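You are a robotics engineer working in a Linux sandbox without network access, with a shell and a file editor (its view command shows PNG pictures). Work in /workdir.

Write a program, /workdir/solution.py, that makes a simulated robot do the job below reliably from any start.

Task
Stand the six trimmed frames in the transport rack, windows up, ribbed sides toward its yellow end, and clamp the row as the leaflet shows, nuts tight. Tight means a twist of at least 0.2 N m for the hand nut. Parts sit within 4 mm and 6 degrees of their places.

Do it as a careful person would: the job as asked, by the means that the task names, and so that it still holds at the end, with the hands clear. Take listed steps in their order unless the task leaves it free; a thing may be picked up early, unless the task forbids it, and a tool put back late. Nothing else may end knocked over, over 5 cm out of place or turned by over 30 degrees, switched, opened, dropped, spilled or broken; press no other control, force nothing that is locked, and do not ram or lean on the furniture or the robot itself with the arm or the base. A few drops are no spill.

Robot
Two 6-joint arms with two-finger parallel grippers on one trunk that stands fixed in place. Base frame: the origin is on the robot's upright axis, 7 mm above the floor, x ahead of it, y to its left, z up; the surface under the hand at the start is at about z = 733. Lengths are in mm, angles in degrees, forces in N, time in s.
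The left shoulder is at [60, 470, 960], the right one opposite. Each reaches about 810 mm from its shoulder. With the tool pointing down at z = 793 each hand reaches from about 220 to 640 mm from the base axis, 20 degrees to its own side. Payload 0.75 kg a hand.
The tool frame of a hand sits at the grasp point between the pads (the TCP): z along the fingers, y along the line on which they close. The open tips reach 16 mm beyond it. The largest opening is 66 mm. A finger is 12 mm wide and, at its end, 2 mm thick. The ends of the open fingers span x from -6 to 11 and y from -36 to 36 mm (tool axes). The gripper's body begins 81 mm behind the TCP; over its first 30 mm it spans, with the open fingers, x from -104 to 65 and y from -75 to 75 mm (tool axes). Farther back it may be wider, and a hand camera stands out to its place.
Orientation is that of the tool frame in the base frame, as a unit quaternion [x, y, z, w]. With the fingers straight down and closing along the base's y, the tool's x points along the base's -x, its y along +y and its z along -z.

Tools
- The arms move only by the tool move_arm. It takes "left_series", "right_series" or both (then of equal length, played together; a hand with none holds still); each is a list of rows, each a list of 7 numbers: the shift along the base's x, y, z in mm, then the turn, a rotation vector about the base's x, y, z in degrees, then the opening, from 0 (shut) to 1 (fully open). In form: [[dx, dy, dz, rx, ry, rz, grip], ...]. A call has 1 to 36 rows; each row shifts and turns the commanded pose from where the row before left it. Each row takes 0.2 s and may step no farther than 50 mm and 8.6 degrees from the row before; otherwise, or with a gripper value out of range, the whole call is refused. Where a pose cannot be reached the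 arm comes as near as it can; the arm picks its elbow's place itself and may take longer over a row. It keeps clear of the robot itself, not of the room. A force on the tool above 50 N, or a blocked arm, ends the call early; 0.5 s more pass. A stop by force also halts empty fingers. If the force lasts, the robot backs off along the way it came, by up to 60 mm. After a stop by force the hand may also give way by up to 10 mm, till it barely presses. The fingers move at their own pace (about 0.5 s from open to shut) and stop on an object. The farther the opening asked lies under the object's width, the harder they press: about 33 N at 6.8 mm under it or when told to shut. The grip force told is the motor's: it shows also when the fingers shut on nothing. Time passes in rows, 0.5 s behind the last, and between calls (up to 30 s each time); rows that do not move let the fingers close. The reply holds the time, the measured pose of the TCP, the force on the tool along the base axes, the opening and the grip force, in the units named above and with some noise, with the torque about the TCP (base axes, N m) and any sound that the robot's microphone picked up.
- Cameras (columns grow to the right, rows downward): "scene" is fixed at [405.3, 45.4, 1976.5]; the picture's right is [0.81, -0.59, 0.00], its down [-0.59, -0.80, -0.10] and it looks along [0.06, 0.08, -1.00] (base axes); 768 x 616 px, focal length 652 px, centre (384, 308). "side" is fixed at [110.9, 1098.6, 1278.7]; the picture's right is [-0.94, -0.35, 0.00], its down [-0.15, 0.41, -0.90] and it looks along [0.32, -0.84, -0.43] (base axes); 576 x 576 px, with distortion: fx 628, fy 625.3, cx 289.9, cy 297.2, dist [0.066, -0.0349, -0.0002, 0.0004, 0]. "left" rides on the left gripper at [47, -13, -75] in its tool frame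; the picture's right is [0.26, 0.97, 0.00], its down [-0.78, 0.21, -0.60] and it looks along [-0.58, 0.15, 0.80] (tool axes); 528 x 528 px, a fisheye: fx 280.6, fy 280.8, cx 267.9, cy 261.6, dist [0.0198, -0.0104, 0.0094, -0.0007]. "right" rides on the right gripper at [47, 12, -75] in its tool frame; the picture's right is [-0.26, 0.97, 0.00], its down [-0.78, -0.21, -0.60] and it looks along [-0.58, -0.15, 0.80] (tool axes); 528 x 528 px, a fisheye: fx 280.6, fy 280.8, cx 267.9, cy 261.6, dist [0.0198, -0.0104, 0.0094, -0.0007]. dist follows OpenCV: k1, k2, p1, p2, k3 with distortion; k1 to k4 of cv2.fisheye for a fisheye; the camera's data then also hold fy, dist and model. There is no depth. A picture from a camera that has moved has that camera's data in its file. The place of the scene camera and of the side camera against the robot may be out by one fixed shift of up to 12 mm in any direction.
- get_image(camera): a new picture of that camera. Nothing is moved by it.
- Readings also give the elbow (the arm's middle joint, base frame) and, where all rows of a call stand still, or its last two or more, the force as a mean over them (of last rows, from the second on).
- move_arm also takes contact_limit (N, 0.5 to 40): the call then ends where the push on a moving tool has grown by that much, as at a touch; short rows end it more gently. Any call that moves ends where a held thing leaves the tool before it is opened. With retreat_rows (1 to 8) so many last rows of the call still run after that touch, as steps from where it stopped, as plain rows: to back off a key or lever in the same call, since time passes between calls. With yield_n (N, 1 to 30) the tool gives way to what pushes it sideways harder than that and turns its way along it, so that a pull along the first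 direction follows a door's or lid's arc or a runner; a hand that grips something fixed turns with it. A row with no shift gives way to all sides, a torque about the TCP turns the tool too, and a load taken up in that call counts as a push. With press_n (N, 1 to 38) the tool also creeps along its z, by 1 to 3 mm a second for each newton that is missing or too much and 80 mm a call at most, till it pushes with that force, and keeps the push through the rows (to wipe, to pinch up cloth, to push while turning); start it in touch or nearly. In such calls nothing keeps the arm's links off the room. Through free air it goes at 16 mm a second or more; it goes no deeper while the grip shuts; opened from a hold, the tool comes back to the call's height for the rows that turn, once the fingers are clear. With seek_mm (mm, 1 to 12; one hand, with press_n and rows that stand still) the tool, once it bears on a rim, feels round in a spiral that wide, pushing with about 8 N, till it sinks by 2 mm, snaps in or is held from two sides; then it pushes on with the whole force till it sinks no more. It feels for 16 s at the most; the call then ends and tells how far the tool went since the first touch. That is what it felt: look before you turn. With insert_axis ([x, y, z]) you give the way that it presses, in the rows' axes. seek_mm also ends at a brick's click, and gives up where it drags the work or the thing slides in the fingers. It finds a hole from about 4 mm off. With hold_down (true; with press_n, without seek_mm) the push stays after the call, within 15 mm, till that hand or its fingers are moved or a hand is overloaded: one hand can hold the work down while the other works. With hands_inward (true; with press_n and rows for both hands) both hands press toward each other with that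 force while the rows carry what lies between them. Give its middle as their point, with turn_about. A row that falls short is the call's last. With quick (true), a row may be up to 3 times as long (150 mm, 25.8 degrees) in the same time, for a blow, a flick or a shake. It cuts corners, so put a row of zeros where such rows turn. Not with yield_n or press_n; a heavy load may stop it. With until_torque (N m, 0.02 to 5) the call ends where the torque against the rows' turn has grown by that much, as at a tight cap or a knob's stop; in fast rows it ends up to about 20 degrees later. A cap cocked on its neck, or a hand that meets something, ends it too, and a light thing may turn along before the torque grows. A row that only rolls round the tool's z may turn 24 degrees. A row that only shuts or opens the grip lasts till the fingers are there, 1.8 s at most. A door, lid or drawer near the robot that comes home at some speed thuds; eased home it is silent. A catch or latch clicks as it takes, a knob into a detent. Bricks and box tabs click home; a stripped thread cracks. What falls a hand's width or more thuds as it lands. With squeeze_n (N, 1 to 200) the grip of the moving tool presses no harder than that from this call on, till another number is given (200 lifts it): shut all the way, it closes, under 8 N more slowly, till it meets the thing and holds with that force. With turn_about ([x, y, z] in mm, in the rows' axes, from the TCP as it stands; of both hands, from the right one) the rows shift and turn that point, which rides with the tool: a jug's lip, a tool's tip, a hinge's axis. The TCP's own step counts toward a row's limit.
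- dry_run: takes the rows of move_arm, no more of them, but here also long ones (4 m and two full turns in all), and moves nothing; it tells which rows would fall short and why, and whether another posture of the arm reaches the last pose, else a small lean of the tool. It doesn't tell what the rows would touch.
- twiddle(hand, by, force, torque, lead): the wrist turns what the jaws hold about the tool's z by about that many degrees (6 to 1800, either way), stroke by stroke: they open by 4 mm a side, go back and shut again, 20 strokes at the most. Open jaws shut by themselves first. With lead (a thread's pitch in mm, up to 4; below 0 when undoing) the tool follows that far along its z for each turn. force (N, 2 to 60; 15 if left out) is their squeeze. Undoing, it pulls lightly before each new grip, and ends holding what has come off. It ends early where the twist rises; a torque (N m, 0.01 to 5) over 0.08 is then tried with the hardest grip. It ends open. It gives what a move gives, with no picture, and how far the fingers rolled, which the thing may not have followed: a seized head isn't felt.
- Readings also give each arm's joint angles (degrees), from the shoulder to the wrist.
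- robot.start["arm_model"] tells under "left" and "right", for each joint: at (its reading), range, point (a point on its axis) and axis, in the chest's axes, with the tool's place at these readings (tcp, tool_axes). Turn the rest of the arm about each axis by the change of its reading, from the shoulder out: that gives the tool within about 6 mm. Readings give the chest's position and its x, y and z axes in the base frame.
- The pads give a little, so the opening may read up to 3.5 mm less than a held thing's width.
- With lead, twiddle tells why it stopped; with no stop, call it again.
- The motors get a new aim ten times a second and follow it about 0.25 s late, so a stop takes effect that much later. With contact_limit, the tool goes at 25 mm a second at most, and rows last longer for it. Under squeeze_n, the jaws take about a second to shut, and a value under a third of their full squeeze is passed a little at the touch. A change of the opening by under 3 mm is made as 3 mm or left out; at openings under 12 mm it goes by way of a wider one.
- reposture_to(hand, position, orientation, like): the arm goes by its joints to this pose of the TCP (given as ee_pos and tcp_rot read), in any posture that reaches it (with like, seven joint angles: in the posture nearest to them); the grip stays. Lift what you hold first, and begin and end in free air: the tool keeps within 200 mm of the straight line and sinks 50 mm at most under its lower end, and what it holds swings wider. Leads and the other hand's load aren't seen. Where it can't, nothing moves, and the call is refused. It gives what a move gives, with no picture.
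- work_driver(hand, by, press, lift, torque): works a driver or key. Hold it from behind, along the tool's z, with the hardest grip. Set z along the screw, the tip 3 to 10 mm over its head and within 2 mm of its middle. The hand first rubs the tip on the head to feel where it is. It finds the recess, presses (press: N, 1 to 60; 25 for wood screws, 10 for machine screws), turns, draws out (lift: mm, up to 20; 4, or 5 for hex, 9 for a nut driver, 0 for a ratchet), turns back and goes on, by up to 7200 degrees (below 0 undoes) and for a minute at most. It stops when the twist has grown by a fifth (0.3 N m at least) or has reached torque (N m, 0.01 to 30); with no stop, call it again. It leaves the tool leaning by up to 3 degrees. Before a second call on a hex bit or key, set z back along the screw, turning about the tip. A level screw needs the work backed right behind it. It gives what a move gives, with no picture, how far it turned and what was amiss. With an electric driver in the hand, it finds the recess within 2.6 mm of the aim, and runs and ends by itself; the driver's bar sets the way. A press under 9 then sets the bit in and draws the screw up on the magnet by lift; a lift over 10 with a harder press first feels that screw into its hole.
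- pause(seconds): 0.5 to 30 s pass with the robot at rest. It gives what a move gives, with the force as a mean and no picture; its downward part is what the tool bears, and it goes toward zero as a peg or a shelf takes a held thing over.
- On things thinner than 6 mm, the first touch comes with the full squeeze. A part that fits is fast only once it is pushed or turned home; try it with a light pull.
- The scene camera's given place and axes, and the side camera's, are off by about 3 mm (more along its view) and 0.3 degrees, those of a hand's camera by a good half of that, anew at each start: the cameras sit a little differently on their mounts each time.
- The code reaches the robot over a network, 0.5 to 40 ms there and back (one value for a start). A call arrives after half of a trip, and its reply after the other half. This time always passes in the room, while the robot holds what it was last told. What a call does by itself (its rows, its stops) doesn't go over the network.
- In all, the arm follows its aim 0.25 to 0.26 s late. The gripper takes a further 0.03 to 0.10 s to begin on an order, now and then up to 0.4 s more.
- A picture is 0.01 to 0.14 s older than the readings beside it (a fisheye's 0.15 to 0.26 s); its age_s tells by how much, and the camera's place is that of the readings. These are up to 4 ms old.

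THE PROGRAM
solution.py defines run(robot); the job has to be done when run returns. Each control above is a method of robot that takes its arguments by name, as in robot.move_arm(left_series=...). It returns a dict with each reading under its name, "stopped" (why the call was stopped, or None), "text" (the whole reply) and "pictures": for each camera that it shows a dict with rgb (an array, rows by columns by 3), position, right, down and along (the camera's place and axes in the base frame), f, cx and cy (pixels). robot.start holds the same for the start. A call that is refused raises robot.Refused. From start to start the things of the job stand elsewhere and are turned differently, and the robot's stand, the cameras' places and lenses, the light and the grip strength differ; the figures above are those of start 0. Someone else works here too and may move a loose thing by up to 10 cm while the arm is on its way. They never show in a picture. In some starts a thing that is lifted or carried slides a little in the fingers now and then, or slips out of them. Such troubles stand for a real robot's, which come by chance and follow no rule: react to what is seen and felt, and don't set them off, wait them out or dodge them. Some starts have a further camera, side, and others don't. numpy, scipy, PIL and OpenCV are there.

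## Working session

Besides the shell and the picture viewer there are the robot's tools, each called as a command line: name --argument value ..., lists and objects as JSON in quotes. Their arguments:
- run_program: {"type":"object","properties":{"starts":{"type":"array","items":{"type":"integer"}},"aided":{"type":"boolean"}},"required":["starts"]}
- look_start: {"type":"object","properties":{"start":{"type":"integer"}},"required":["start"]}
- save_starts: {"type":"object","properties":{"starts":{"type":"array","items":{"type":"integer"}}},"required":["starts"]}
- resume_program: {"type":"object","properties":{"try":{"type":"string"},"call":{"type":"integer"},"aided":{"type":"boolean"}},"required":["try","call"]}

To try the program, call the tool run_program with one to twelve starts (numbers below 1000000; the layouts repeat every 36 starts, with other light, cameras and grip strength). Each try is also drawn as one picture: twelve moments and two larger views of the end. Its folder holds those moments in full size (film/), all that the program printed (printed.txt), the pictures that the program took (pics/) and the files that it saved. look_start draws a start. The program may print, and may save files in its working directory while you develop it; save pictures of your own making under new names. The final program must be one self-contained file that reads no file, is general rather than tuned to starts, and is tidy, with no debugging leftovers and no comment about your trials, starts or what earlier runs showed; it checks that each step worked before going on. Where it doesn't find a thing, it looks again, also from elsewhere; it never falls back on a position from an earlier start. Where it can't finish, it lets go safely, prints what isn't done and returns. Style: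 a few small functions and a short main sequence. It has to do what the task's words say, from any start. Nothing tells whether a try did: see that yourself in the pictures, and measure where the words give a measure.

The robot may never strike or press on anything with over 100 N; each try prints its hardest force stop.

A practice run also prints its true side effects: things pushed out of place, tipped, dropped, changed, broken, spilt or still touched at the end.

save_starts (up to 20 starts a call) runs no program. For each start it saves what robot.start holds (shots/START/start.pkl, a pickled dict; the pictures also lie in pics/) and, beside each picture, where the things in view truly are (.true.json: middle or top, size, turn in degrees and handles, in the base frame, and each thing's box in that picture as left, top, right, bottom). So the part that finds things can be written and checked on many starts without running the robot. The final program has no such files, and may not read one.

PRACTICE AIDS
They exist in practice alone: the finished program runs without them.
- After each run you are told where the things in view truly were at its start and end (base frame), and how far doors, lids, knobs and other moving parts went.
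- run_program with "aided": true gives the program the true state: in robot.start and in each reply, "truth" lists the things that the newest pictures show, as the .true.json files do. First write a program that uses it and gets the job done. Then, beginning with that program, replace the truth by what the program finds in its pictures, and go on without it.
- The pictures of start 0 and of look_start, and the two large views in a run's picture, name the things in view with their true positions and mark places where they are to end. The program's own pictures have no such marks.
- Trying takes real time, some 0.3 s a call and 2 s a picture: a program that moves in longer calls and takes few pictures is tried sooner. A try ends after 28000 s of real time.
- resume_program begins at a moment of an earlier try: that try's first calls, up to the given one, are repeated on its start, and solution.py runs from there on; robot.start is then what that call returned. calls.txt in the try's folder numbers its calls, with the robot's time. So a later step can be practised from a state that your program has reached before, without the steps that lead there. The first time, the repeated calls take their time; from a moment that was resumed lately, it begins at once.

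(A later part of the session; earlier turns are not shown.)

```bash
cd /workdir && wc -l src/*.py dev/*.py && cat mk.sh && cat src/1_geo.py src/2_shapes.py
```

```text
    69 src/1_geo.py
   122 src/2_shapes.py
   201 src/3_arm.py
   295 src/4_vision.py
   200 src/5_find.py
   135 src/6_paths.py
   126 src/7_grasps.py
    78 src/8_skills.py
    40 src/exp.py
     8 src/exp2.py
    51 src/hook.py
    44 dev/ba.py
    71 dev/base0.py
    24 dev/boxfit.py
     7 dev/ed.py
    68 dev/exp_nut.py
    39 dev/fake.py
    17 dev/fing.py
    13 dev/fing2.py
    16 dev/fit1.py
    24 dev/fr.py
    14 dev/fr2.py
    10 dev/fr3.py
    35 dev/geo.py
    53 dev/gk.py
    38 dev/kfit.py
    33 dev/kfit2.py
    18 dev/kin.py
    35 dev/lib.py
    57 dev/meas.py
    11 dev/meas2.py
    35 dev/meas3.py
    19 dev/mont.py
    14 dev/prof.py
    12 dev/summ.py
     5 dev/t.py
     9 dev/t2.py
    20 dev/t3.py
    15 dev/t4.py
    22 dev/t5.py
    16 dev/t6.py
    13 dev/t7.py
    15 dev/t8.py
    22 dev/t9.py
   108 dev/vis0.py
  2277 total
#!/bin/bash
cd /workdir/src; cat [1-9]_*.py "$@" > ../solution.py; python3 -m py_compile ../solution.py; rm -rf ../__pycache__
"""Stands six frames in the transport rack and clamps the row with pads, tubes, bar and nuts.

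One Kalman filter fits edge models of the things to the pictures; it also calibrates the arms.
Grasps, stopovers and paths are searched against the same models. Units: mm and degrees.
"""
import collections
import itertools
import operator

import cv2
import numpy as np
from numpy.linalg import inv, norm
from scipy.spatial import Delaunay, cKDTree
from scipy.spatial.transform import Rotation

X, Y, Z = np.eye(3)
RNG = np.random.default_rng(0)
first = operator.itemgetter(0)


class Trouble(Exception):
    """A step did not work."""


# ---------------------------------------------------------------- poses (4 x 4, also in stacks)

def pose(place=(0, 0, 0), spin=(0, 0, 0)):
    place, spin = np.broadcast_arrays(place, np.radians(spin))
    M = np.zeros(place.shape[:-1] + (4, 4))
    M[..., :3, :3] = Rotation.from_rotvec(spin.reshape(-1, 3).copy()).as_matrix().reshape(spin.shape + (3,))
    M[..., :3, 3], M[..., 3, 3] = place, 1
    return M


def turn(axis, angle):
    return pose(spin=np.multiply.outer(angle, axis))


def place_of(M):
    return M[..., :3, 3]


def spin_of(M):
    return Rotation.from_matrix(M[..., :3, :3]).as_rotvec(degrees=True)


def apply(M, points):
    return points @ np.swapaxes(M[..., :3, :3], -1, -2) + M[..., None, :3, 3]


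def unit(v):
    return v / (norm(v, axis=-1, keepdims=True) + 1e-12)


def gap(A, B):
    """Distance and angle between two poses."""
    return norm(place_of(A - B), axis=-1), norm(spin_of(inv(A) @ B), axis=-1)


def line(A, B, count):
    """Poses on the straight way from A to B, without A."""
    D, share = inv(A) @ B, np.linspace(0, 1, count + 1)[1:, None]
    return A @ pose(share * place_of(D), share * spin_of(D))


def grid(*axes):
    return np.stack(np.meshgrid(*axes, indexing="ij"), -1).reshape(-1, len(axes))


# ---------------------------------------------------------------- shapes of the things

WALL, TABLE, BLACK, WHITE, GREY, YELLOW, RED, BLUE, WOOD, STEEL = range(10)
COLOURS = np.array([(190, 190, 190), (45, 100, 90), (13, 17, 16), (190, 190, 185), (100, 100, 98),
                    (170, 130, 30), (140, 50, 45), (40, 62, 105), (115, 83, 55), (150, 150, 150)], float)


def box(paint, x, y, z):
    """A part with these ranges; a single number is a half width."""
    return paint, False, *np.transpose([(-r, r) if np.isscalar(r) else sorted(r) for r in (x, y, z)])


def rod(paint, radius, z, x=0):
    return paint, True, *box(paint, (x - radius, x + radius), radius, z)[2:]


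def mirrored(part, axis=X):
    paint, is_rod, low, high = part
    return [part, (paint, is_rod, np.where(axis, -high, low), np.where(axis, -low, high))]


def skin(low, high, step):
    """Points on the faces of the unit cube, about a step apart on a box of this size."""
    cube = grid(*[np.linspace(0, 1, 2 + int(abs(size) / step)) for size in high - low])
    return cube[(abs(cube - .5) > .499).any(1)]


class Shape:
    """Painted boxes and upright cylinders."""

    def __init__(self, *parts):
        self.parts = parts
        self.paint, self.rods, low, high = map(np.array, zip(*parts))
        self.mid, self.half = (low + high) / 2, (high - low) / 2
        self.low, self.high = low.min(0), high.max(0)
        self.corners, self.points = grid(*zip(self.low, self.high)), self.surface(9)

    def surface(self, step):
        points = []
        for mid, half, is_rod in zip(self.mid, self.half, self.rods):
            cube = 2 * skin(-half, half, step) - 1
            if is_rod:
                cube[:, :2] /= np.maximum(1, norm(cube[:, :2], axis=1))[:, None]
            points.append(mid + half * cube)
        return np.vstack(points)

    def distance(self, points):
        """Signed distance of each point; beyond 45 mm only a lower bound."""
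        result = norm(points - np.clip(points, self.low, self.high), axis=1)
        near = result < 45
        offset = abs(points[near, None] - self.mid)
        excess = offset - self.half
        excess[:, self.rods, 0] = norm(offset[:, self.rods, :2], axis=2) - self.half[self.rods, 0]
        excess[:, self.rods, 1] = -99
        result[near] = (norm(np.maximum(excess, 0), axis=2) + np.minimum(excess.max(2), 0)).min(1)
        return result

    def hit(self, eye, rays):
        """Depth and paint where rays from the eye first meet the shape."""
        depth, paint = np.full(len(rays), np.inf), np.zeros(len(rays), int)
        a, b = (self.low - eye) / (rays + 1e-12), (self.high - eye) / (rays + 1e-12)
        some = np.minimum(a, b).max(1) < np.maximum(a, b).min(1)
        rays = rays[some] + 1e-12
        centre, reach = (self.mid - eye) / rays[:, None], self.half / abs(rays[:, None])
        to_axis, flat = (self.mid - eye)[self.rods, :2], (rays[:, :2] ** 2).sum(1, keepdims=True)
        nearest = rays[:, :2] @ to_axis.T / flat
        chord = nearest ** 2 - ((to_axis ** 2).sum(1) - self.half[self.rods, 0] ** 2) / flat
        centre[:, self.rods, :2], reach[:, self.rods, :2] = nearest[..., None], np.sqrt(chord.clip(0))[..., None]
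        enter, leave = (centre - reach).max(2), (centre + reach).min(2)
        enter[(enter >= leave) | (enter < 0)] = np.inf
        depth[some], paint[some] = enter.min(1), self.paint[enter.argmin(1)]
        return depth, paint

    def edges(self, eye, step):
        """Points and directions along the edges and outlines."""
        ends = []
        for mid, half, is_rod in zip(self.mid, self.half, self.rods):
            if is_rod:
                x, y = (eye - mid)[:2]
                graze = np.arctan2(y, x) + np.array([-1, 1]) * np.arccos(min(1, half[0] / np.hypot(x, y)))
                pairs = [[(np.cos(a), np.sin(a), z) for z in (-1, 1)] for a in graze]
                pairs += [[(np.cos(a + d), np.sin(a + d), z) for d in (0, .01)]
                          for a in np.arange(0, 6.28, min(.5, step / half[0])) for z in (-1, 1)]
            else:
                pairs = [[np.roll((t, u, v), k) for t in (-1, 1)]
                         for k in range(3) if half[k] > step / 2 for u in (-1, 1) for v in (-1, 1)]
            ends += list(mid + half * np.reshape(pairs, (-1, 2, 3)))
        start, end = np.swapaxes(ends, 0, 1)
        count = np.maximum(1, norm(end - start, axis=1) // step).astype(int)
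        share = np.concatenate([(np.arange(n) + .5) / n for n in count])
        start, way = np.repeat(start, count, 0), np.repeat(end - start, count, 0)
        return start + way * share[:, None], unit(way)


FLOOR, WALLS, STUD_X, STUD_TOP = 12, 24, 168, 190
SHAPES = {
    "rack": Shape(box(GREY, (-185, 154), 98, (0, FLOOR)), box(YELLOW, (154, 185), 98, (0, FLOOR)),
                  box(YELLOW, (149.5, 153), 91, (FLOOR, WALLS)), box(GREY, (-153, -149.5), 91, (FLOOR, WALLS)),
                  *mirrored(box(GREY, 153, (91, 94.5), (FLOOR, WALLS)), Y),
                  *[box(GREY, (x - 1.5, x + 1.5), 91, (FLOOR, WALLS)) for x in range(-126, 127, 42)],
                  *mirrored(rod(STEEL, 4, (FLOOR, STUD_TOP), STUD_X))),
    "frame": Shape(box(BLACK, 88, (-75, -73), 18), box(BLACK, 88, (-73, 12.5), (-18, 6)),
                   box(BLACK, 77, (60.5, 75), (-18, -2)),
                   box(BLACK, (-102, -88), (53, 65), (-13, 12)), box(BLACK, (-95, -88), (-60, -45), (-13, 1)),
                   *mirrored(box(BLACK, (75, 88), (12.5, 61), (-18, 6))),
                   *mirrored(box(BLACK, (77, 88), (61, 75), (-18, 15))),
                   *mirrored(box(BLACK, (86, 88), (-73, -57), 18)),
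                   *mirrored(box(BLACK, (86, 88), (25, 40), (6, 18)))),
    "pad": Shape(box(WHITE, 10, 88, 45)),
    "squashed pad": Shape(box(WHITE, 5.5, 88, 45)),
    "tube": Shape(rod(BLUE, 9.8, 78)),
    "bar": Shape(box(WHITE, 185, 15, (7.6, 8)), box(TABLE, 185, 15, (-2, 7.5)), box(WHITE, 126, 12, (-8, -2)),
                 *mirrored(rod(BLACK, 4.7, (7.9, 8.02), STUD_X))),
    "nut": Shape(rod(RED, 14.6, 8), rod(BLACK, 4.2, 8.02)),
    "board": Shape(box(WOOD, 55, 35, (0, 10)), *mirrored(rod(STEEL, 4, (10, 40), 30))),
    "leaflet": Shape(box(WHITE, 210, 148, (-10, 0))),
    "table": Shape(box(TABLE, (120, 950), 800, (-40, 0))),
    "platform": Shape(box(BLACK, (-300, 182), 615, (700, 845)),
                      *mirrored(box(BLACK, (-10, 130), (400, 540), (845, 930)), Y)),
}
```

```bash
cd /workdir && cat src/3_arm.py
```

```text
# ---------------------------------------------------------------- arms

ELBOW, FOREARM, HAND = np.array([59.55, 0, 300]), 300, 199.7
JOINT_LOW, JOINT_HIGH = np.array([-100, -70, 29, -162, 16, -163]), np.array([110, 65, 160, 162, 118, 163])
LEVERS = np.array([10, 10, 7, 5, 5, 3])
MOUNTS = {"left": pose((46.18, -13.83, -74.85), (-31.16, -23.94, 72.45)),
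          "right": pose((46.74, 12.96, -75.0), (-25.66, -33.36, 100.8))}


def wedge(front, back, step):
    """Points on a block that tapers between two rectangles (x0, x1, y0, y1, z)."""
    u, v, w = skin(np.array([*back[0:3:2], back[4]]), np.array([*back[1:4:2], front[4]]), step).T
    x0, x1, y0, y1, z = np.outer(front, 1 - w) + np.outer(back, w)
    return np.c_[x0 + u * (x1 - x0), y0 + v * (y1 - y0), z]


FINGER = [wedge((-6, 6, 0, 2, 16), (-13, 13, 1, 11, -8), 5),
          wedge((-13, 13, 1, 11, -8), (-28, 28, 5, 28, -46), 10),
          wedge((-29, 29, 5, 29, -48), (-26, 26, 6, 27, -72), 14)]
PALM = [wedge((-21, 21, -75, 75, -73), (-21, 21, -75, 75, -102), 15),
        wedge((-30, 30, -26, 26, -102), (-25, 25, -30, 30, -220), 20),
        wedge((-104, -30, -23, 23, -99), (-114, -30, -23, 23, -150), 16)]
CAMERA = wedge((-13, 13, -13, 13, -1), (-13, 13, -13, 13, -26), 14)
LIMBS = [wedge((-25, 25, -30, 30, 60), (-25, 90, -35, 35, 325), 40),
         wedge((-22, 22, -30, 30, 0), (-22, 22, -30, 30, 300), 24)]


def fingers(opening):
    return [(part + Y * opening / 2) * (1, side, 1) for part in FINGER for side in (-1, 1)]


class Arm:
    """Kinematics and motion. Joint angles are true ones unless they are called read."""

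    def __init__(self, world, name):
        self.world, self.name, self.side = world, name, -1 if name == "left" else 1
        self.shoulder, self.mount = np.array([60, -470 * self.side, 960]), MOUNTS[name]
        self.joint_error = self.depends_on = world.unknowns([.7, .7, .7, 2.5, 2.5, 2.5])
        self.mount_error = world.unknowns([2, 2, 2.5, .2, .2, .2])
        self.lag, self.heading, self.held, self.jaws = np.zeros(6), np.zeros(6), None, 66
        self.note(world.robot.start)
        self.command, self.wanted = self.fk(self.read), self.read

    def links(self, q):
        q1, q2, q3, q4, q5, q6 = np.moveaxis(q, -1, 0)
        upper = pose(self.shoulder) @ turn(Z, self.side * q1) @ turn(Y, q2)
        fore = upper @ pose(ELBOW) @ turn(Y, q3) @ turn(Z, self.side * q4)
        return upper, fore, fore @ pose(FOREARM * Z) @ turn(Y, q5) @ turn(Z, self.side * q6) @ pose(HAND * Z)

    def fk(self, q):
        return self.links(q)[2]

    def ik(self, M):
        x, y, z = np.moveaxis(place_of(M) - HAND * M[..., :3, 2] - self.shoulder, -1, 0)
        upper, crank = norm(ELBOW), np.arctan2(ELBOW[0], ELBOW[2])
        bend = np.arccos(np.clip((x * x + y * y + z * z - upper ** 2 - FOREARM ** 2) / (2 * upper * FOREARM), -1, 1))
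        lean = np.arctan2(np.hypot(x, y), z) - np.arctan2(FOREARM * np.sin(bend), upper + FOREARM * np.cos(bend))
        W = turn(Y, -np.degrees(lean + bend)) @ turn(Z, -np.degrees(np.arctan2(y, x))) @ M
        angles = (np.arctan2(y, x), lean - crank, bend + crank, np.arctan2(W[..., 1, 2], W[..., 0, 2]),
                  np.arccos(W[..., 2, 2].clip(-1, 1)), np.arctan2(W[..., 2, 1], -W[..., 2, 0]))
        return np.degrees(np.stack(angles, -1)) * [self.side, 1, 1, self.side, 1, self.side]

    @property
    def offsets(self):
        return self.world.state[self.joint_error]

    @property
    def q(self):
        return self.read + self.offsets

    @property
    def tool(self):
        return self.fk(self.q)

    @property
    def other(self):
        return next(arm for arm in self.world.arms if arm is not self)

    def frame(self, state):
        return self.fk(self.read + state[..., self.joint_error])

    def blocks(self, q, opening):
        """The arm as convex clouds of points: fingers first, the upper arm last."""
        upper, fore, tool = self.links(q)
        hand = fingers(opening) + PALM + [apply(self.mount, CAMERA)]
        return [apply(tool, part) for part in hand] + [apply(fore, LIMBS[1]), apply(upper, LIMBS[0])]

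    def note(self, reply):
        spin = Rotation.from_quat(reply[self.name + "_tcp_rot"]).as_rotvec(degrees=True)
        self.read = self.ik(pose(reply[self.name + "_ee_pos"], spin))
        self.opening, self.torque = reply[self.name + "_opening"], np.array(reply[self.name + "_ft_torque"])

    def softness(self, read):
        """How far each joint sags under the arm's weight, and how far it trails by friction."""
        upper, fore, tool = self.links(read + np.vstack([np.zeros(6), np.eye(6)]) * .01)
        height = place_of(fore)[:, 2] / 300 + .65 * fore[:, 2, 2] + .167 * tool[:, 2, 2]
        load = (height[0] - height[1:]) / np.radians(.01)
        band = np.array([.16, .55 + .44 * abs(load[1]), .36, .14, .2, .15])
        return load * [0, 1.05, .6, 2.7, 1.2, 0] + self.lag, band

    def rows_to(self, read, heading, quick=False):
        """Rows that bring the joints to these angles when they come from this side."""
        sag, band = self.softness(read)
        aim = self.fk(read - sag + band * heading)
        step = np.r_[place_of(aim - self.command), spin_of(aim @ inv(self.command))]
        count = 1 + int(max(norm(step[:3]) / 48, norm(step[3:]) / 8.4) / (3 if quick else 1))
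        step = np.r_[(step[:3] / count).round(1), (step[3:] / count).round(2)]
        origin = place_of(self.command)
        self.command = pose(origin + count * step[:3], count * step[3:]) @ pose(-origin) @ self.command
        self.wanted, self.heading = read, heading
        return [[*step.tolist(), self.jaws / 66]] * count

    def still(self, count):
        return [[0, 0, 0, 0, 0, 0, self.jaws / 66]] * count

    def resync(self):
        """Make the commanded pose known, with the arm resting where it is."""
        read = self.read - self.softness(self.read)[0]
        self.command = self.fk(read)
        self.note(self.world.robot.reposture_to(
            hand=self.name, position=place_of(self.command).tolist(), like=np.insert(read, 2, 0).tolist(),
            orientation=Rotation.from_matrix(self.command[:3, :3]).as_quat().tolist()))
        self.wanted, self.heading = self.read, np.zeros(6)

    def learn(self):
        """In free air: take what the last move fell short by into account."""
        self.lag = np.clip(self.lag + .7 * (self.read - self.wanted) * abs(self.heading), -1.5, 1.5)
        self.wanted = self.read

    def grip(self, opening):
        """Relax the joints, then move the fingers."""
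        if opening != self.jaws:
            rows = self.rows_to(self.read, np.zeros(6))
            self.jaws = float(opening)
            play({self: rows + self.still(3)})
            self.wanted = self.read


def in_reach(q, slack=0):
    return ((q > JOINT_LOW - slack) & (q < JOINT_HIGH + slack)).all(-1)


def play(series, **options):
    """Play the rows of one arm, or of both together."""
    world = next(iter(series)).world
    for start in range(0, max(map(len, series.values())), 36):
        batch = {arm.name + "_series": rows[start:start + 36] for arm, rows in series.items()}
        reply = world.robot.move_arm(**batch, **options)
        for arm in world.arms:
            arm.note(reply)
            if reply["stopped"]:
                arm.resync()
        if reply["stopped"]:
            raise Trouble(reply["stopped"])


def follow(paths, pace, **options):
    """Take each arm through its joint angles at so many mm a row; slow moves take up the slack first."""
    series, quick = {arm: [] for arm in paths}, pace > 40
    for goals in zip(*paths.values()):
        starts = np.array([arm.wanted for arm in paths])
        ways = np.subtract(goals, [arm.offsets for arm in paths]) - starts
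        headings, count = np.sign(ways) * (abs(ways) > .02), 1 + int(norm(ways * LEVERS, axis=1).max() / pace)
        slack = pace < 20 and (headings != [arm.heading for arm in paths]).any()
        for share in np.arange(0 if slack else 1, count + 1) / count:
            steps = [arm.rows_to(*aim, quick) for arm, *aim in zip(paths, starts + share * ways, headings)]
            for arm, rows in zip(paths, steps):
                series[arm] += rows + arm.still(max(map(len, steps)) - len(rows))
    play({arm: rows + arm.still(1) for arm, rows in series.items()}, quick=quick, **options)


class Rider:
    """A pose that rides with one or both hands and is moved by them."""

    def __init__(self, M, *arms):
        self.holds = {arm: inv(M) @ arm.tool for arm in arms}

    def miss(self, M, points):
        """How far its points are from where they would be at M, each as the nearest hand tells."""
        told = np.array([apply(arm.tool @ inv(hold), points) for arm, hold in self.holds.items()])
        nearest = np.argmin([norm(points - place_of(hold), axis=1) for hold in self.holds.values()], axis=0)
        return told[nearest, np.arange(len(points))] - apply(M, points)

    def glide(self, M, pace=12):
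        starts = {arm: arm.fk(arm.wanted + arm.offsets) @ inv(hold) for arm, hold in self.holds.items()}
        count = 1 + int(max(np.dot(gap(start, M), (1, 2)) for start in starts.values()) / max(10, pace / 2))
        paths = {arm: arm.ik(line(starts[arm], M, count) @ hold) for arm, hold in self.holds.items()}
        if not in_reach(np.vstack(list(paths.values())), slack=6).all():
            raise Trouble("an arm does not reach that far")
        follow(paths, pace)

    def settle(self, M, within, points=np.zeros((1, 3))):
        """In free air: creep up to M until the points are so near to where they belong."""
        for attempt in range(8):
            self.glide(M)
            for arm in self.holds:
                arm.learn()
            if norm(self.miss(M, points) * (1, 1, .5), axis=1).max() < within + .1 * attempt:
                break
```

```bash
cd /workdir && cat src/4_vision.py
```

```text
# ---------------------------------------------------------------- what is believed, and pictures

JITTER = np.array([.3, .3, .3, .08, .08, .08])


class World:
    """The robot, the things, and a Gaussian belief about everything that is not known exactly."""

    def __init__(self, robot):
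        self.robot, self.things, self.colours = robot, [], COLOURS.copy()
        self.state, self.cov = np.zeros(0), np.zeros((0, 0))
        self.height = self.depends_on = self.unknowns([10])
        self.scene_error = self.unknowns([6, 6, 8, .3, .3, .3])
        self.jitter = self.unknowns(JITTER)
        self.arms = [Arm(self, "left"), Arm(self, "right")]
        self.pose_errors = [self.unknowns(np.zeros(6)) for _ in range(17)]
        self.first_cov = self.cov.copy()

    def unknowns(self, sigma):
        index = len(self.state) + np.arange(len(sigma))
        self.state, self.cov = np.pad(self.state, (0, len(sigma))), np.pad(self.cov, (0, len(sigma)))
        self.reset(index, sigma)
        return index

    def reset(self, index, sigma):
        self.state[index] = self.cov[index] = self.cov[:, index] = 0
        self.loosen(index, sigma)

    def loosen(self, index, sigma):
        self.cov[index, index] += np.square(sigma) + 1e-8

    def frame(self, state):
        """The table top."""
        return pose((740 + state[..., self.height]) * Z)

    @property
    def table(self):
        return self.frame(self.state)

    @property
    def rack(self):
        return self.things[0]

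    def all(self, kind):
        return [thing for thing in self.things if thing.kind == kind]

    def solids(self, without=None):
        fixed = [(SHAPES["table"], self.table), (SHAPES["platform"], pose())]
        return fixed + [(thing.shape, thing.pose) for thing in self.things if thing is not without]


class Thing:
    """A rigid thing that rests on the table or rides on the rack or in a hand."""

    def __init__(self, world, kind, M, sigma):
        self.world, self.kind, self.seat = world, kind, None
        self.error = next(error for error in world.pose_errors if all(error is not t.error for t in world.things))
        self.put(M, world, sigma)
        world.things.append(self)

    def put(self, M, carrier, sigma):
        self.carrier, self.local = carrier, inv(carrier.frame(self.world.state)) @ M
        self.freedom, self.depends_on = np.sign(sigma), np.r_[self.error, carrier.depends_on]
        self.pivot = place_of(self.local) * (carrier not in self.world.arms)
        self.shape = SHAPES["squashed pad" if self.kind == "pad" and carrier in self.world.arms else self.kind]
        self.world.reset(self.error, sigma)

    def doubt(self, shift, angle):
        self.world.loosen(self.error, self.freedom * np.repeat([shift, angle], 3))

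    def frame(self, state):
        error = pose(self.pivot + state[..., self.error[:3]], state[..., self.error[3:]]) @ pose(-self.pivot)
        return self.carrier.frame(state) @ error @ self.local

    @property
    def pose(self):
        return self.frame(self.world.state)


class Shot:
    """A picture with its lens and the arms' postures."""

    def __init__(self, world, arm=None):
        name, at_rest = arm.name if arm else "scene", world.robot.pause(seconds=.5)
        for one in world.arms:
            one.note(at_rest)
        data = world.robot.get_image(camera=name)["pictures"][name]
        self.world, self.arm, self.rgb = world, arm, cv2.GaussianBlur(np.float32(data["rgb"]), (0, 0), .7)
        self.focal, self.centre = np.array([data["f"], data.get("fy", data["f"])]), np.array([data["cx"], data["cy"]])
        self.bulge = [*data["dist"][::-1], 1] if arm else None
        self.told = pose(data["position"], spin_of(np.transpose([data["right"], data["down"], data["along"]])))
        self.postures = {one: (one.read, one.opening) for one in world.arms}
        self.clear = self.clear_view()

    def distance(self, M):
        """From the hand's camera; the scene camera counts as near to everything."""
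        return gap(self.pose, M)[0] if self.arm else 0

    def blurred(self, sigma):
        return cv2.GaussianBlur(self.rgb, (0, 0), sigma)

    def frame(self, state):
        if self.arm:
            error = state[..., self.arm.mount_error]
            nominal = self.arm.fk(self.postures[self.arm][0] + state[..., self.arm.joint_error]) @ self.arm.mount
        else:
            error, nominal = state[..., self.world.scene_error], self.told
        error = error + state[..., self.world.jitter]
        return nominal @ pose(error[..., :3], error[..., 3:])

    @property
    def pose(self):
        return self.frame(self.world.state)

    def project(self, points):
        """Pixels of points in the camera's frame."""
        radius = np.hypot(points[..., 0], points[..., 1]) + 1e-9
        angle = np.arctan2(radius, points[..., 2]).clip(0, 1.5)
        size = angle * np.polyval(self.bulge, angle ** 2) if self.arm else np.tan(angle)
        return self.centre + self.focal * points[..., :2] * (size / radius)[..., None]

    def pixels(self, points):
        return self.project(apply(inv(self.pose), points))

    def clear_view(self):
        """1 where neither an arm nor the rim of the lens is in the way."""
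        mask = np.full(self.rgb.shape[:2], not self.arm, np.uint8)
        cv2.circle(mask, self.centre.astype(int).tolist(), 295, 1, -1)
        for arm, (read, opening) in self.postures.items():
            for block in arm.blocks(read + arm.offsets, opening):
                local = apply(inv(self.pose), block)
                local = local[(unit(local)[:, 2] > .4) & (local[:, 2] > 12)]
                if len(local):
                    cv2.fillConvexPoly(mask, cv2.convexHull(np.int32(self.project(local))), 0)
        return cv2.erode(mask, np.ones((11, 11)), borderValue=0)


def lookup(image, pixels):
    flat = np.float32(pixels).reshape(-1, 2)
    rows = np.pad(flat, ((0, 512 - len(flat) % 512), (0, 0))).reshape(-1, 512, 2)
    values = cv2.remap(image, rows, None, cv2.INTER_LINEAR).reshape(-1, *image.shape[2:])
    return values[:len(flat)].reshape(pixels.shape[:-1] + image.shape[2:])


def first_hit(solids, eye, points):
    """Depth and paint of what is seen from the eye toward each point."""
    rays = unit(points - eye)
    depth, paint = np.full(len(rays), 1e5), np.full(len(rays), WALL)
    for shape, M in solids:
        new_depth, new_paint = shape.hit((eye - place_of(M)) @ M[:3, :3], rays @ M[:3, :3])
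        depth, paint = np.minimum(depth, new_depth), np.where(new_depth < depth, new_paint, paint)
    return depth, paint


def visible_edges(thing, eye, solids):
    """Edge points of a thing that lie between two paints: places, sideways steps, both paints."""
    M = thing.pose
    local_eye = (eye - place_of(M)) @ M[:3, :3]
    points, along = thing.shape.edges(local_eye, np.clip(norm(local_eye) / 55, 2, 7))
    distance = norm(points - local_eye, axis=1)
    aside = np.cross(along, unit(points - local_eye))
    steep, aside = norm(aside, axis=1) > .2, unit(aside) * (distance[:, None] / 280).clip(0, 2)
    probes = apply(M, np.vstack([points, points + aside, points - aside]))
    depth, paint = (v.reshape(3, -1) for v in first_hit(solids, eye, probes))
    keep = steep & (depth[0] > distance - .5) & (paint[1] != paint[2])
    return points[keep], aside[keep], paint[1:, keep]


class Outline:
    """The edges of one thing as one picture should show them."""

    def __init__(self, shot, thing, solids):
        world, self.shot, self.thing = shot.world, shot, thing
        self.points, aside, paints = visible_edges(thing, place_of(shot.pose), solids)
        here, beside = shot.pixels(apply(thing.pose, np.array([self.points, self.points + aside])))
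        a, b = world.colours[paints]
        self.contrast = unit(unit(a) - unit(b) + (a - b) / norm(a + b, axis=1, keepdims=True))
        self.normals, self.shiny = unit(beside - here), (paints == STEEL).any(0)
        self.keep(lookup(shot.clear, here) > 0)
        camera = np.r_[shot.arm.joint_error, shot.arm.mount_error] if shot.arm else world.scene_error
        self.index = np.unique(np.r_[camera, thing.depends_on, world.jitter])

    def keep(self, some):
        self.points, self.normals = self.points[some], self.normals[some]
        self.contrast, self.shiny = self.contrast[some], self.shiny[some]

    def pixels(self, state):
        return self.shot.project(apply(inv(self.shot.frame(state)) @ self.thing.frame(state), self.points))

    def slopes(self, state):
        """How far each edge moves across itself, in pixels, per unit of each unknown."""
        result = np.zeros((len(self.points), len(state)))
        moved = self.pixels(state + .01 * np.eye(len(state))[self.index]) - self.pixels(state)
        result[:, self.index] = (moved * self.normals).sum(2).T / .01
        return result

    def strength(self, image, pixels, width):
        step = lookup(image, pixels + width * self.normals) - lookup(image, pixels - width * self.normals)
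        return np.where(self.shiny, .6 * norm(step, axis=-1), (step * self.contrast).sum(-1))

    def match(self, reach):
        """For each edge point: how far off the picture's edge lies, and whether there is one."""
        shifts = np.arange(-reach - 1, reach + 1.1, .5)
        profile = self.strength(self.shot.rgb, self.pixels(self.shot.world.state) + shifts[:, None, None] * self.normals, 1)
        peaks = profile[2:-2] * (profile[2:-2] >= np.maximum(profile[1:-3], profile[3:-1]))
        best = (peaks * np.exp(-.5 * (shifts[2:-2, None] / reach) ** 2)).argmax(0) + 2
        before, peak, after = (profile[best + d, np.arange(len(best))] for d in (-2, 0, 2))
        return shifts[best] + np.clip(.5 * (after - before) / (2 * peak - before - after).clip(1e-6), -.5, .5), peaks.max(0) > 6

    def fitting(self):
        miss, found = self.match(4)
        return found & (abs(miss) < 1.3)


def outlines_of(shot, things):
    solids = shot.world.solids()
    return [o for o in (Outline(shot, thing, solids) for thing in things) if len(o.points) >= 10]


def hunt(shots, things):
    """Shift the belief to where the things fit the blurred pictures best, by a narrowing random search."""
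    world, outlines = shots[0].world, [outline for shot in shots for outline in outlines_of(shot, things)]
    if not outlines:
        return
    index, total = np.unique(np.concatenate([o.index for o in outlines])), sum(len(o.points) for o in outlines)
    for outline in outlines:
        outline.keep(slice(None, None, 1 + total // 300))
    slopes = np.vstack([o.slopes(world.state) for o in outlines])
    spread = np.sqrt(((slopes @ world.cov) * slopes).sum(1).mean())
    root = world.cov[:, index] @ inv(np.linalg.cholesky(world.cov[np.ix_(index, index)])).T
    best, scale = np.zeros((1, len(index))), 1.2
    while scale * spread > 1:
        blur, count = np.clip(scale * spread / 3, 1, 6), int(np.clip(250 * scale * spread, 500, 4000))
        draws = np.vstack([best, RNG.choice(best, count) + scale * RNG.normal(size=(count, len(index)))])
        strengths = [o.strength(o.shot.blurred(blur), o.pixels(world.state + draws @ root.T), blur) for o in outlines]
        fit = np.tanh(np.hstack(strengths) / 30).mean(1)
        best, scale = draws[np.argsort(.001 * (draws ** 2).sum(1) - fit)[:12]], scale * .55
    world.state = world.state + root @ best[0]


def fit_edges(world, outlines, prior, reach):
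    """One robust Kalman step from the prior; returns the covariance that goes with it."""
    slopes = np.vstack([o.slopes(world.state) for o in outlines])
    miss, found = np.hstack([o.match(reach) for o in outlines])
    trust = found * np.concatenate([np.full(len(o.points), 1 / (.5 + len(o.points) / 120)) for o in outlines])
    target, left = miss + slopes @ (world.state - prior), miss
    for _ in range(5):
        weighted = slopes.T * trust / (1 + (3 * left / reach) ** 2)
        cov = np.linalg.solve(np.eye(len(prior)) + world.cov @ weighted @ slopes, world.cov)
        step = cov @ weighted @ target
        left = target - slopes @ step
    world.state = prior + step
    return (cov + cov.T) / 2


def absorb(shot, *focus):
    """Improve the belief by a picture; returns for each thing in view the share of edges that fit."""
    world = shot.world
    world.reset(world.jitter, JITTER)
    for thing in world.things:
        thing.doubt(.12, .04)
    prior = world.state.copy()
    for thing in focus:
        hunt([shot], [thing])
    fits, outlines, cov = {}, outlines_of(shot, world.things), world.cov
    for reach in (5, 3, 2, 2):
        if not outlines:
            world.state, cov = prior, world.cov
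            break
        cov = fit_edges(world, outlines, prior, reach)
        if reach == 5:
            outlines = outlines_of(shot, world.things)
            continue
        fits.update({outline.thing: outline.fitting().mean() for outline in outlines})
        outlines = [outline for outline in outlines if fits[outline.thing] > .35]
    world.cov = cov
    return fits


def spot(shot, thing, doubts):
    """Absorb a picture, starting over with the next doubt about the thing until it fits; returns the fit."""
    world, results = shot.world, []
    before = world.state, world.cov
    for attempt, doubt in enumerate(doubts):
        world.state, world.cov = map(np.copy, before)
        thing.doubt(*doubt)
        fit = absorb(shot, thing).get(thing, 0)
        results.append((fit - .04 * attempt, fit, world.state, world.cov))
        if fit > .7:
            break
    _, fit, *after = max(results, key=first)
    world.state, world.cov = after if fit > .45 else before
    return fit
```

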